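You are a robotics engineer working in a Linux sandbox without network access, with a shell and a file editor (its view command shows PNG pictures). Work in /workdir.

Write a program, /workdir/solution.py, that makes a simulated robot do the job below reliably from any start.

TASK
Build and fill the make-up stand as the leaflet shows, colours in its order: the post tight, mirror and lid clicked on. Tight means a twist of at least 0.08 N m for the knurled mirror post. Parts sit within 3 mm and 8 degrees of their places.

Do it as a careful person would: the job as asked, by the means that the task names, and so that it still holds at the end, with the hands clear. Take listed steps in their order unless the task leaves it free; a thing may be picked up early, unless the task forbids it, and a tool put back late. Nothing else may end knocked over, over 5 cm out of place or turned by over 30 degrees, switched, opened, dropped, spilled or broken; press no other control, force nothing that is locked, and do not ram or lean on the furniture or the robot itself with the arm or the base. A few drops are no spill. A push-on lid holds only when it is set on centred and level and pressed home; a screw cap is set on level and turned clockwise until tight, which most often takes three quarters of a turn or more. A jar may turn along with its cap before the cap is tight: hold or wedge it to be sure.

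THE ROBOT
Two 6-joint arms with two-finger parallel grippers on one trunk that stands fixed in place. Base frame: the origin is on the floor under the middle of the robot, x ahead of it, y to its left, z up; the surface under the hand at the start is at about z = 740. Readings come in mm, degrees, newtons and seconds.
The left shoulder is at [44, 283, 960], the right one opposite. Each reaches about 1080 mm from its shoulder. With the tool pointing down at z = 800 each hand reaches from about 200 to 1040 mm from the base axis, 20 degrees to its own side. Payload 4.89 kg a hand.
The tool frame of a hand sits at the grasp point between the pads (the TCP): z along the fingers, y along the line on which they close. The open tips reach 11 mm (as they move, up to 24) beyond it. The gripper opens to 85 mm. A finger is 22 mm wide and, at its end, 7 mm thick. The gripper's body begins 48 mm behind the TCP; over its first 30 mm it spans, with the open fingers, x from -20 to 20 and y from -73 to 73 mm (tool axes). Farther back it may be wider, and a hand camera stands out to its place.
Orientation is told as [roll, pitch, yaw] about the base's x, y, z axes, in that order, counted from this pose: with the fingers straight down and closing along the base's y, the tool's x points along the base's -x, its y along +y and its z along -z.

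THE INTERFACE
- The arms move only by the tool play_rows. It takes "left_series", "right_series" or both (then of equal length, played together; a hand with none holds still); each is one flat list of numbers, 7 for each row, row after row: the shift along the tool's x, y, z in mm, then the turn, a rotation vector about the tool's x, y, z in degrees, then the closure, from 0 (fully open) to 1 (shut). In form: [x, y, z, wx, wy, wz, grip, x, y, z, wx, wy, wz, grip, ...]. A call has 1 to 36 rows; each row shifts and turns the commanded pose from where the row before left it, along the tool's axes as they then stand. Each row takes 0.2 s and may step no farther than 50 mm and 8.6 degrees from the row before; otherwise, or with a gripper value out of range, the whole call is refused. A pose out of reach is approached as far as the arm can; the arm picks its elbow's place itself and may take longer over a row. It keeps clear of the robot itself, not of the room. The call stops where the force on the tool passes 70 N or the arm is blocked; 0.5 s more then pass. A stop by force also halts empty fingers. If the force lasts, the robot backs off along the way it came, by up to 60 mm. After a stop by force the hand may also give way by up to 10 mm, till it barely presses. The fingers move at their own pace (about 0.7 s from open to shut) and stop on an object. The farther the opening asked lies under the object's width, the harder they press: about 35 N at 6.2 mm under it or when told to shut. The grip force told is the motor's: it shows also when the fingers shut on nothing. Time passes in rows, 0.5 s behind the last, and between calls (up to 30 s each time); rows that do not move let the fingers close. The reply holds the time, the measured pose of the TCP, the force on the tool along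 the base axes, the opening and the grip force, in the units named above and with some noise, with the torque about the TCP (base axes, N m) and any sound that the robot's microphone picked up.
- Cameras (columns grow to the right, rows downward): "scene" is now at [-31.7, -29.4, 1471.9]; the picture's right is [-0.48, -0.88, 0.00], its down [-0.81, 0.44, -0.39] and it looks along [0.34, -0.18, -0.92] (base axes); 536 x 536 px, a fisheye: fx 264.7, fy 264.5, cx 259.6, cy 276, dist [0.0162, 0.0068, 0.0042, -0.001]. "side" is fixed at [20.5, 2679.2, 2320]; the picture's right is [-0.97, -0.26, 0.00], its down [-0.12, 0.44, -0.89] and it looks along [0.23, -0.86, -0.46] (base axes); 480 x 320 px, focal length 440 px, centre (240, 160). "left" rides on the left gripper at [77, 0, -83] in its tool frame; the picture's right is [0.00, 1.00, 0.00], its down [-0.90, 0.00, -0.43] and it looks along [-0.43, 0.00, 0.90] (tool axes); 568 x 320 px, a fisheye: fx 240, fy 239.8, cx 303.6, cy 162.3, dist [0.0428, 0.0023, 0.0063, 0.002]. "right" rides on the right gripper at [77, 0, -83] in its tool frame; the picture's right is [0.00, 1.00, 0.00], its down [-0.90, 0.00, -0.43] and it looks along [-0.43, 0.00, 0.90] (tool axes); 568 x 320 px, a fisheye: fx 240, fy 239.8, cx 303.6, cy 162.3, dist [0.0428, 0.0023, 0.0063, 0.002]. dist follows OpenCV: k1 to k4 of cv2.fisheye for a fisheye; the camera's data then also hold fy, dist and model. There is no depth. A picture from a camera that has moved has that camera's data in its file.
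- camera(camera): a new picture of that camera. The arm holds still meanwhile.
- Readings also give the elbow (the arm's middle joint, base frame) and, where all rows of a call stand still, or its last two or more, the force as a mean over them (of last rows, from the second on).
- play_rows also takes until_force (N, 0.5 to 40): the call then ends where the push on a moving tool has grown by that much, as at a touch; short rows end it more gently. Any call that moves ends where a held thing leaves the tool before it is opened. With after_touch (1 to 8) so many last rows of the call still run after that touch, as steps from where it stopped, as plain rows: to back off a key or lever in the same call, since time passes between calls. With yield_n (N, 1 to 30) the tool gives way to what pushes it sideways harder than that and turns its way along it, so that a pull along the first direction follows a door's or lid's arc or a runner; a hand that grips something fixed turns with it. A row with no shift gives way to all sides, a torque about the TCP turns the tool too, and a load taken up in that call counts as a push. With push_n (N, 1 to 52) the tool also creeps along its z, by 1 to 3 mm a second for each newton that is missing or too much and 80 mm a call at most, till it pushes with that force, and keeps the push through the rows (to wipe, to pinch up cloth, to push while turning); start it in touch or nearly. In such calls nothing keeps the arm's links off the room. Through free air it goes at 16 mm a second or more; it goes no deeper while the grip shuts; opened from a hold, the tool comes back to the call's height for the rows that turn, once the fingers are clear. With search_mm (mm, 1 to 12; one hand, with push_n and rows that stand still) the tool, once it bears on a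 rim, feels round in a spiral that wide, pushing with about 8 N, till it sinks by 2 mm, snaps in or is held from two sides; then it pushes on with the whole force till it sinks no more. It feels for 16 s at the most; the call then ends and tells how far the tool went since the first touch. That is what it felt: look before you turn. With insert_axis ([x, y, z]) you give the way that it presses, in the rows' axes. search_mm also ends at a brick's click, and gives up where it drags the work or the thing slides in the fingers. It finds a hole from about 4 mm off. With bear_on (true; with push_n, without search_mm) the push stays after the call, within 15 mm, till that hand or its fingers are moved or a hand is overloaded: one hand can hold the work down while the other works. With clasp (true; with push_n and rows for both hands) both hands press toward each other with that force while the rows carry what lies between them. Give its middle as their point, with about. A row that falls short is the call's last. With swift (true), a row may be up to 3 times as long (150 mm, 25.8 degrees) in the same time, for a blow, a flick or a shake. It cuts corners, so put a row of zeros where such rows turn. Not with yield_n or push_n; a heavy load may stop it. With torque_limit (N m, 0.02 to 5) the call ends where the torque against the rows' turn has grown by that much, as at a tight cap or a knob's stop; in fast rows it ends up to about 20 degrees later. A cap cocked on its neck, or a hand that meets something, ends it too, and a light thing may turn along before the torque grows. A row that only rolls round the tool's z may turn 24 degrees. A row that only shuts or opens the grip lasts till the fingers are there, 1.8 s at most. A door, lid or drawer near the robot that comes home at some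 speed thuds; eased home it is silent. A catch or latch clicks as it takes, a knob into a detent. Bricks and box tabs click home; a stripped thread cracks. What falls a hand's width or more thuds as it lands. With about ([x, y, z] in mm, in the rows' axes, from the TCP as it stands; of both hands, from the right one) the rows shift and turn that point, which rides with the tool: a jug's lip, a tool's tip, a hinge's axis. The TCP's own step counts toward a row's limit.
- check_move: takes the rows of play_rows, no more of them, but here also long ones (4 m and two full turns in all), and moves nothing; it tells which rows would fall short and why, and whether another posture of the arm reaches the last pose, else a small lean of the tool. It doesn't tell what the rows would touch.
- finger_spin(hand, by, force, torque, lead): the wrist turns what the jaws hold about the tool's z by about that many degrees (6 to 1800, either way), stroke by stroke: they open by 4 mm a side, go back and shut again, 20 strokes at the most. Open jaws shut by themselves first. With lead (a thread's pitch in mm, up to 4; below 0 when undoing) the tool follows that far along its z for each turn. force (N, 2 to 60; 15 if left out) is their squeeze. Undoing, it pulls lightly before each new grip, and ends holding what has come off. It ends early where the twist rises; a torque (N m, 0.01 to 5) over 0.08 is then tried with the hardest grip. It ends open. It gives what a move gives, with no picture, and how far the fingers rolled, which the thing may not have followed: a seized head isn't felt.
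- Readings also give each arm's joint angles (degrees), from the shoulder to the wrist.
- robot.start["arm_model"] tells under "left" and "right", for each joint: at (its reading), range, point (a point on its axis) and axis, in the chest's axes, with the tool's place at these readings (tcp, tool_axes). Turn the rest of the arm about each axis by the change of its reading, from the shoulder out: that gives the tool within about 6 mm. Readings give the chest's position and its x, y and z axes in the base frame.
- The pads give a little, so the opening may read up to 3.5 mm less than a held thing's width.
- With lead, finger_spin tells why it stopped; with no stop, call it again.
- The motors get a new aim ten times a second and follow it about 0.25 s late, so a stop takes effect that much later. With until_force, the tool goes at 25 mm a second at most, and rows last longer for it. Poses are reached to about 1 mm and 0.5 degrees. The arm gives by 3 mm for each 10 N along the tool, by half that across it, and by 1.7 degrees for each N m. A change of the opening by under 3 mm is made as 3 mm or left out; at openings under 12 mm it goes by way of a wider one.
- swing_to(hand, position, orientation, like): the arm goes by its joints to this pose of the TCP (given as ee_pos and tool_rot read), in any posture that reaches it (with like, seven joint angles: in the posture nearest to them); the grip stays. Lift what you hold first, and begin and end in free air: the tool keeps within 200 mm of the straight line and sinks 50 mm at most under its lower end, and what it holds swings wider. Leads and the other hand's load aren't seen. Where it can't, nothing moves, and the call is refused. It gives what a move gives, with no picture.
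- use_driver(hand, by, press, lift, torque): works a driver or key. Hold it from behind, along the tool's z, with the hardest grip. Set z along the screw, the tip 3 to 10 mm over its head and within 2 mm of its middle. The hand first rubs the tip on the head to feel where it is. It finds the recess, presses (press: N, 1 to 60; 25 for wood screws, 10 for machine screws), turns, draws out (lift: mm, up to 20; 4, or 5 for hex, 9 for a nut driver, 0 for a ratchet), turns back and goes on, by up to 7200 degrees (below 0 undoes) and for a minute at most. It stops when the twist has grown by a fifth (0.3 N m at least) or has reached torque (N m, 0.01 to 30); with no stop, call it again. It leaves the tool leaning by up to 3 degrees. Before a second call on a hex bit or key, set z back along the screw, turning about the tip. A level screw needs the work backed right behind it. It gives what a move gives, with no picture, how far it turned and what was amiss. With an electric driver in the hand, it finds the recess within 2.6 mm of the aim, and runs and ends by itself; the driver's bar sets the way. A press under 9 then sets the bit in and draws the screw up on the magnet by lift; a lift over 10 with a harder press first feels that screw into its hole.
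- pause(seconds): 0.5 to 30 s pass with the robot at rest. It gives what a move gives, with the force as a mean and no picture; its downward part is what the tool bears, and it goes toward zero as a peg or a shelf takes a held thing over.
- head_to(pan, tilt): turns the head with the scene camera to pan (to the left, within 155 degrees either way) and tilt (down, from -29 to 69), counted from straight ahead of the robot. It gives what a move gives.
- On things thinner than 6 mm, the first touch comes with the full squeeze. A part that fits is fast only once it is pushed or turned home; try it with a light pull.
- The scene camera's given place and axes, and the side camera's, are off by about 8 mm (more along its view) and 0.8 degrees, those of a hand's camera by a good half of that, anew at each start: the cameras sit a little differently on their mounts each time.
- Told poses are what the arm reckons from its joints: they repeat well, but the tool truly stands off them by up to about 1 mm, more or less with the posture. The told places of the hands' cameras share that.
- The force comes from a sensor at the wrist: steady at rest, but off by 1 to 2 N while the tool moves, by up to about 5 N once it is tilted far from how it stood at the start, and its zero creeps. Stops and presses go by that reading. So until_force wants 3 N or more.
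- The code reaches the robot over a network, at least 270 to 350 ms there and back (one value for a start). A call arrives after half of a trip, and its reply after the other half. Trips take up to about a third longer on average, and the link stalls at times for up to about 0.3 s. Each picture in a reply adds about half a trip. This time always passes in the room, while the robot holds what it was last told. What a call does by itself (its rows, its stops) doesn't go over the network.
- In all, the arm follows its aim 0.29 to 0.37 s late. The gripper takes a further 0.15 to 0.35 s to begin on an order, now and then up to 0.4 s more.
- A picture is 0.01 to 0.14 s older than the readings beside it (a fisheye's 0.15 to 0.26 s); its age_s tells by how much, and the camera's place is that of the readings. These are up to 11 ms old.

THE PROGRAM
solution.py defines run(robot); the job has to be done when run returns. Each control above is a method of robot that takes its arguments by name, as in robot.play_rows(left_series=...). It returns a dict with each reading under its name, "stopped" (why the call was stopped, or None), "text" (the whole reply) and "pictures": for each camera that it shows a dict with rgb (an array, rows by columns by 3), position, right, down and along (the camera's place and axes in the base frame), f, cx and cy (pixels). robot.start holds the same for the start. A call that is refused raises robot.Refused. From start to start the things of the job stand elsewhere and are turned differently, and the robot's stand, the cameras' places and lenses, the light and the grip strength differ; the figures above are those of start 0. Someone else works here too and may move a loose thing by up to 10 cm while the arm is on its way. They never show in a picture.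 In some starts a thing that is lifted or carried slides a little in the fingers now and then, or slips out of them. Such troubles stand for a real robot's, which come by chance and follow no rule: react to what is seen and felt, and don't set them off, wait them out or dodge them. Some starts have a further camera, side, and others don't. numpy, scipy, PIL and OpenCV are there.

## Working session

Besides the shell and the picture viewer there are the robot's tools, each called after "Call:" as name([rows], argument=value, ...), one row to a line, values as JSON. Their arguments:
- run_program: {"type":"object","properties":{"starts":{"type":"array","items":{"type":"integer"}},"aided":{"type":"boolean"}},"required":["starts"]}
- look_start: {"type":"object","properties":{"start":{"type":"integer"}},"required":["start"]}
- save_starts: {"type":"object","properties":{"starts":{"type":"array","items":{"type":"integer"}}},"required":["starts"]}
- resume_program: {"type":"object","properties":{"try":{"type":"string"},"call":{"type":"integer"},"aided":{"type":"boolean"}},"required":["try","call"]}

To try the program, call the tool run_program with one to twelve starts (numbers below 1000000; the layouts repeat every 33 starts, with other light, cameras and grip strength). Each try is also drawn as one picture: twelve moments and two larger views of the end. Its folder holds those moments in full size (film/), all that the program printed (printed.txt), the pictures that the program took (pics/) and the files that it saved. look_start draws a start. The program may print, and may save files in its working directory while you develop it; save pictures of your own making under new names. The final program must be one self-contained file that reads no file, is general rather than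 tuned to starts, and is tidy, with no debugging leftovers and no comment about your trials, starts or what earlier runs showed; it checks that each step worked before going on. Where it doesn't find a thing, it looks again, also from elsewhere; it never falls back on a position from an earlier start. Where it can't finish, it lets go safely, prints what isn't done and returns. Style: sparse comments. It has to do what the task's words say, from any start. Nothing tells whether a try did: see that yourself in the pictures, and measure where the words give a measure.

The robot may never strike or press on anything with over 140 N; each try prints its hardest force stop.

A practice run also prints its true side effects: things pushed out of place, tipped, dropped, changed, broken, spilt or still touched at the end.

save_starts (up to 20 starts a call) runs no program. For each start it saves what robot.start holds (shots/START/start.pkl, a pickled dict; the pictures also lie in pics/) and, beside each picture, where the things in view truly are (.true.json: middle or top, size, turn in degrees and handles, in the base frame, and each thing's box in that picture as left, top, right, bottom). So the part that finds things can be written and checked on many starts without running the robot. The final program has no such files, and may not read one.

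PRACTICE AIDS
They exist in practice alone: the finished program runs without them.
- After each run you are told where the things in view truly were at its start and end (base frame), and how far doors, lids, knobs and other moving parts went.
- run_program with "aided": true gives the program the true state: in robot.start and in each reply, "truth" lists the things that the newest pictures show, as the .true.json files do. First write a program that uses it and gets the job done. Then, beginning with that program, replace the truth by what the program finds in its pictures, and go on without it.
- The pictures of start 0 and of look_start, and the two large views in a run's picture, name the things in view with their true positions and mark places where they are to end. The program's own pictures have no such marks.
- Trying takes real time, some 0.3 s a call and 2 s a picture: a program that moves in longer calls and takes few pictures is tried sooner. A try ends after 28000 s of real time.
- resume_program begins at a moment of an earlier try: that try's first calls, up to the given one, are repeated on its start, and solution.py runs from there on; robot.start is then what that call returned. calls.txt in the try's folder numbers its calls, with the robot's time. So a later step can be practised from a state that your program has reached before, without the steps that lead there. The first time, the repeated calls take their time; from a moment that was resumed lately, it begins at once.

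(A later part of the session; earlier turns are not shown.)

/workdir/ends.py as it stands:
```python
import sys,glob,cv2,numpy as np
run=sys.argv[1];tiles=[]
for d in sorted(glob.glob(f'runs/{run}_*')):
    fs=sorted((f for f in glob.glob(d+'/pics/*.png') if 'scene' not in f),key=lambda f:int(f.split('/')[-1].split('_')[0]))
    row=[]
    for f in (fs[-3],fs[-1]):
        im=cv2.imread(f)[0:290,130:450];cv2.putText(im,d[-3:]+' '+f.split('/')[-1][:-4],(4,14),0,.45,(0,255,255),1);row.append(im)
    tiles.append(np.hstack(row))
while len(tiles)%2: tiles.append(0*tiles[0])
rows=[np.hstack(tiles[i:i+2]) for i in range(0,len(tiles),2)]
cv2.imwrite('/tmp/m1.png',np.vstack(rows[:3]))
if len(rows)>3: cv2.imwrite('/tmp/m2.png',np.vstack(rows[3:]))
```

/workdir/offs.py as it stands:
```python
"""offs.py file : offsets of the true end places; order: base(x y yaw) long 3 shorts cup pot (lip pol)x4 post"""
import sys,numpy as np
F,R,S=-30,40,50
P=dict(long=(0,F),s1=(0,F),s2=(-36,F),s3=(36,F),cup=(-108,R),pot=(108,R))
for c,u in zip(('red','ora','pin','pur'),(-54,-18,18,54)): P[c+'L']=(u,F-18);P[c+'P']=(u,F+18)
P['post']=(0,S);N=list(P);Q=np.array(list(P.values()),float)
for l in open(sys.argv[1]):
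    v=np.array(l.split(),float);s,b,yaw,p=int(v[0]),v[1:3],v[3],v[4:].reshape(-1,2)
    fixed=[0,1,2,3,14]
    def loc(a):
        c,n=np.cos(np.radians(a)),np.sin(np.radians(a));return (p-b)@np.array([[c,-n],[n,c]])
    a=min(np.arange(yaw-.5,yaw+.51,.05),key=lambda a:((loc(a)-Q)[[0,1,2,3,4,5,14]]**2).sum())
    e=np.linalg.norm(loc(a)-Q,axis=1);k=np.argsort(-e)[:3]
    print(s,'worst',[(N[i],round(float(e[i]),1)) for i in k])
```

```bash
cd /workdir
cat > e047.txt <<'E'
333 811 172 -178 810 202 810 202 846 202 774 200 920 135 704 128 863 220 865 186 827 220 828 185 791 218 793 184 756 219 757 181 812 122
334 806 -61 -169 801 -32 801 -32 836 -25 765 -39 920 -79 708 -122 850 -4 857 -39 814 -11 822 -46 779 -17 787 -53 745 -25 751 -60 816 -110
335 760 190 -3 758 161 758 161 722 163 794 159 654 237 870 224 703 145 705 180 740 144 740 178 775 142 777 176 810 139 813 175 763 240
336 809 31 -19 799 3 799 3 765 15 833 -9 719 103 924 34 742 3 754 37 775 -8 788 25 809 -20 821 13 844 -32 856 2 825 79
337 814 -45 -57 789 -61 789 -61 769 -31 808 -92 789 67 905 -115 744 -26 775 -7 764 -55 794 -37 784 -87 813 -67 802 -116 833 -98 856 -19
338 852 97 36 870 73 870 73 840 52 899 94 741 65 915 193 836 26 816 55 866 48 844 76 894 69 873 97 923 90 904 117 822 137
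339 798 54 -92 768 56 768 56 770 91 766 20 842 160 832 -55 750 110 787 109 751 74 786 73 749 39 784 38 748 3 784 1 848 52
340 809 -48 -90 779 -48 779 -48 779 -12 779 -84 850 60 848 -155 761 6 797 6 761 -30 797 -30 761 -65 795 -66 761 -103 796 -102 859 -48
341 788 -28 -91 758 -28 758 -28 759 8 757 -64 830 78 826 -136 741 27 777 25 740 -10 776 -10 740 -46 776 -46 739 -81 775 -83 838 -29
342 782 38 -87 753 37 753 37 751 73 754 1 817 149 827 -67 731 90 768 92 733 54 768 56 735 18 772 20 737 -17 774 -16 832 41
343 802 -40 -69 774 -51 774 -51 761 -17 787 -85 800 74 878 -126 737 -7 771 6 751 -40 784 -28 763 -74 797.2 -61.1 776 -108 810 -95 848 -22
344 729 -140 52 752 -158 752 -158 730 -186 775 -130 631 -201 763 -30 733 -212 706 -190 756 -184 727 -161 778 -156 749 -133 800 -126 772 -105 689 -109
E
python offs.py e047.txt | cut -c1-170; python ends.py 047; grep -h slipped runs/047_*/printed.txt | wc -l; grep -l slipped runs/047_*/printed.txt | wc -l; cat runs/047_*/printed.txt | grep -v slipped | sort | uniq -c
```

```text
333 worst [('redL', 1.7), ('pinL', 1.5), ('purP', 1.4)]
334 worst [('purL', 1.5), ('pinP', 1.0), ('long', 1.0)]
335 worst [('oraP', 1.7), ('redP', 1.3), ('oraL', 1.2)]
336 worst [('oraL', 1.7), ('pinL', 1.6), ('pinP', 1.5)]
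337 worst [('pinL', 1.3), ('redP', 1.1), ('purP', 1.0)]
338 worst [('purP', 2.7), ('pinP', 1.2), ('redL', 1.0)]
339 worst [('redL', 2.4), ('pinP', 1.9), ('redP', 1.5)]
340 worst [('pinP', 1.9), ('pot', 1.3), ('purL', 1.3)]
341 worst [('cup', 1.2), ('purP', 1.2), ('redP', 1.2)]
342 worst [('purP', 1.5), ('oraP', 1.3), ('purL', 1.3)]
343 worst [('cup', 1.2), ('purL', 0.9), ('pinL', 0.8)]
344 worst [('s2', 1.1), ('redL', 0.9), ('pinL', 0.8)]
12
7
      1 Trying again: the cup is not where it was
      1 Trying again: the first short divider does not go in
      1 Trying again: the orange lipstick is not where it was
      1 Trying again: the pink lipstick is not where it was
      1 Trying again: the pot is not where it was
      1 Trying again: the second short divider does not go in
```

View /tmp/m1.png

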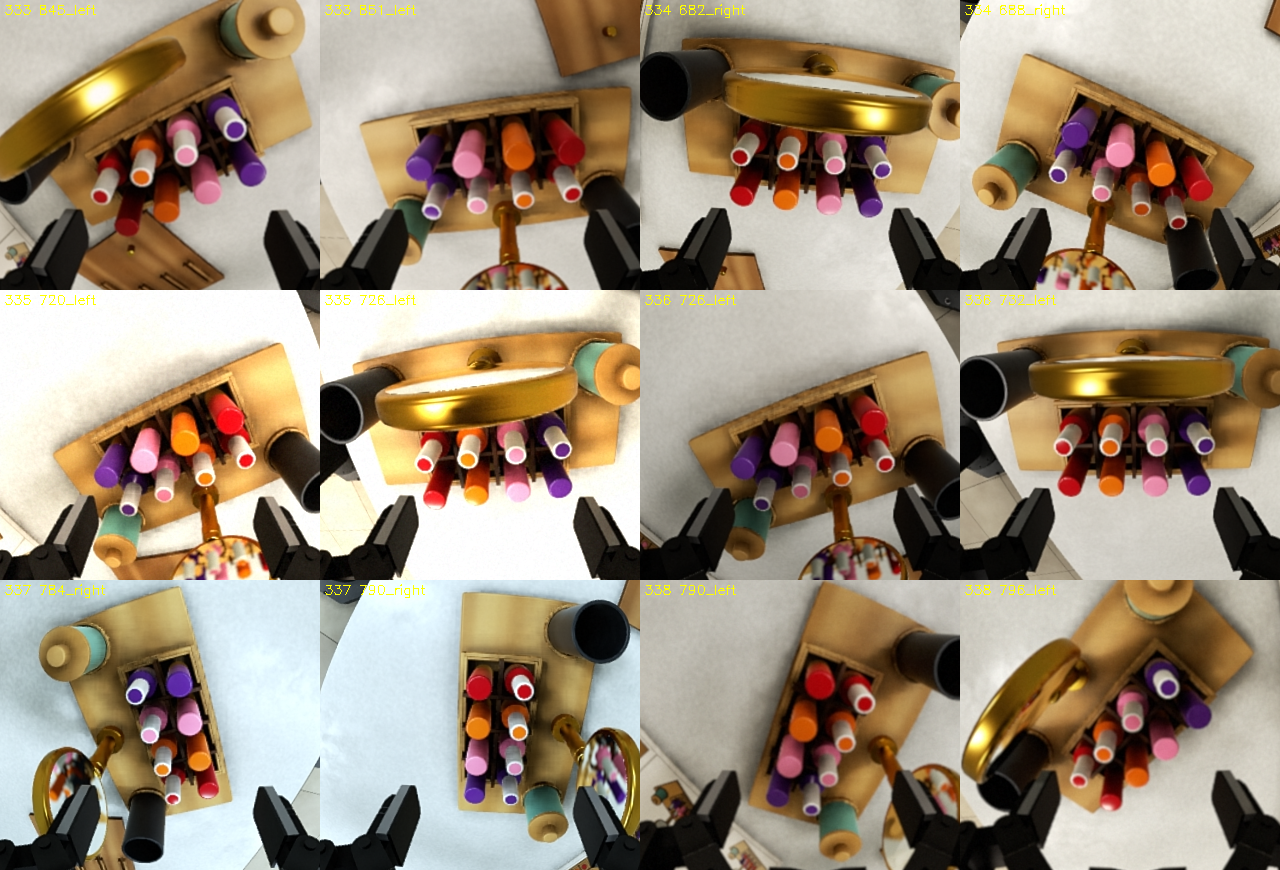

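View /tmp/m2.png

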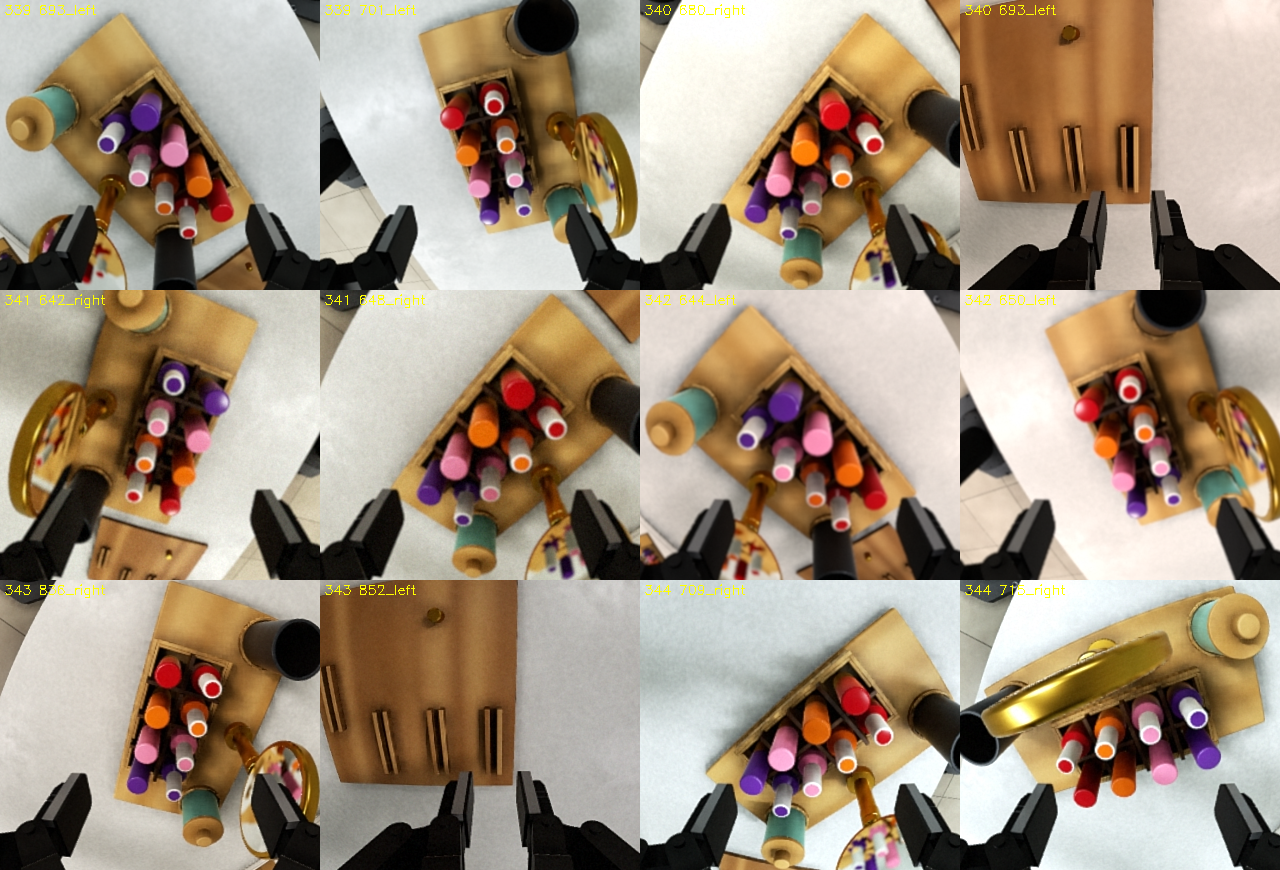

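```bash
cd /workdir && cmp solution.py /tmp/final_v2.py && echo same && python3 -m py_compile solution.py && wc -l solution.py && grep -nE "open\(|pickle|truth|imwrite|np\.save|np\.load" solution.py | head
```

```text
same
2251 solution.py
```

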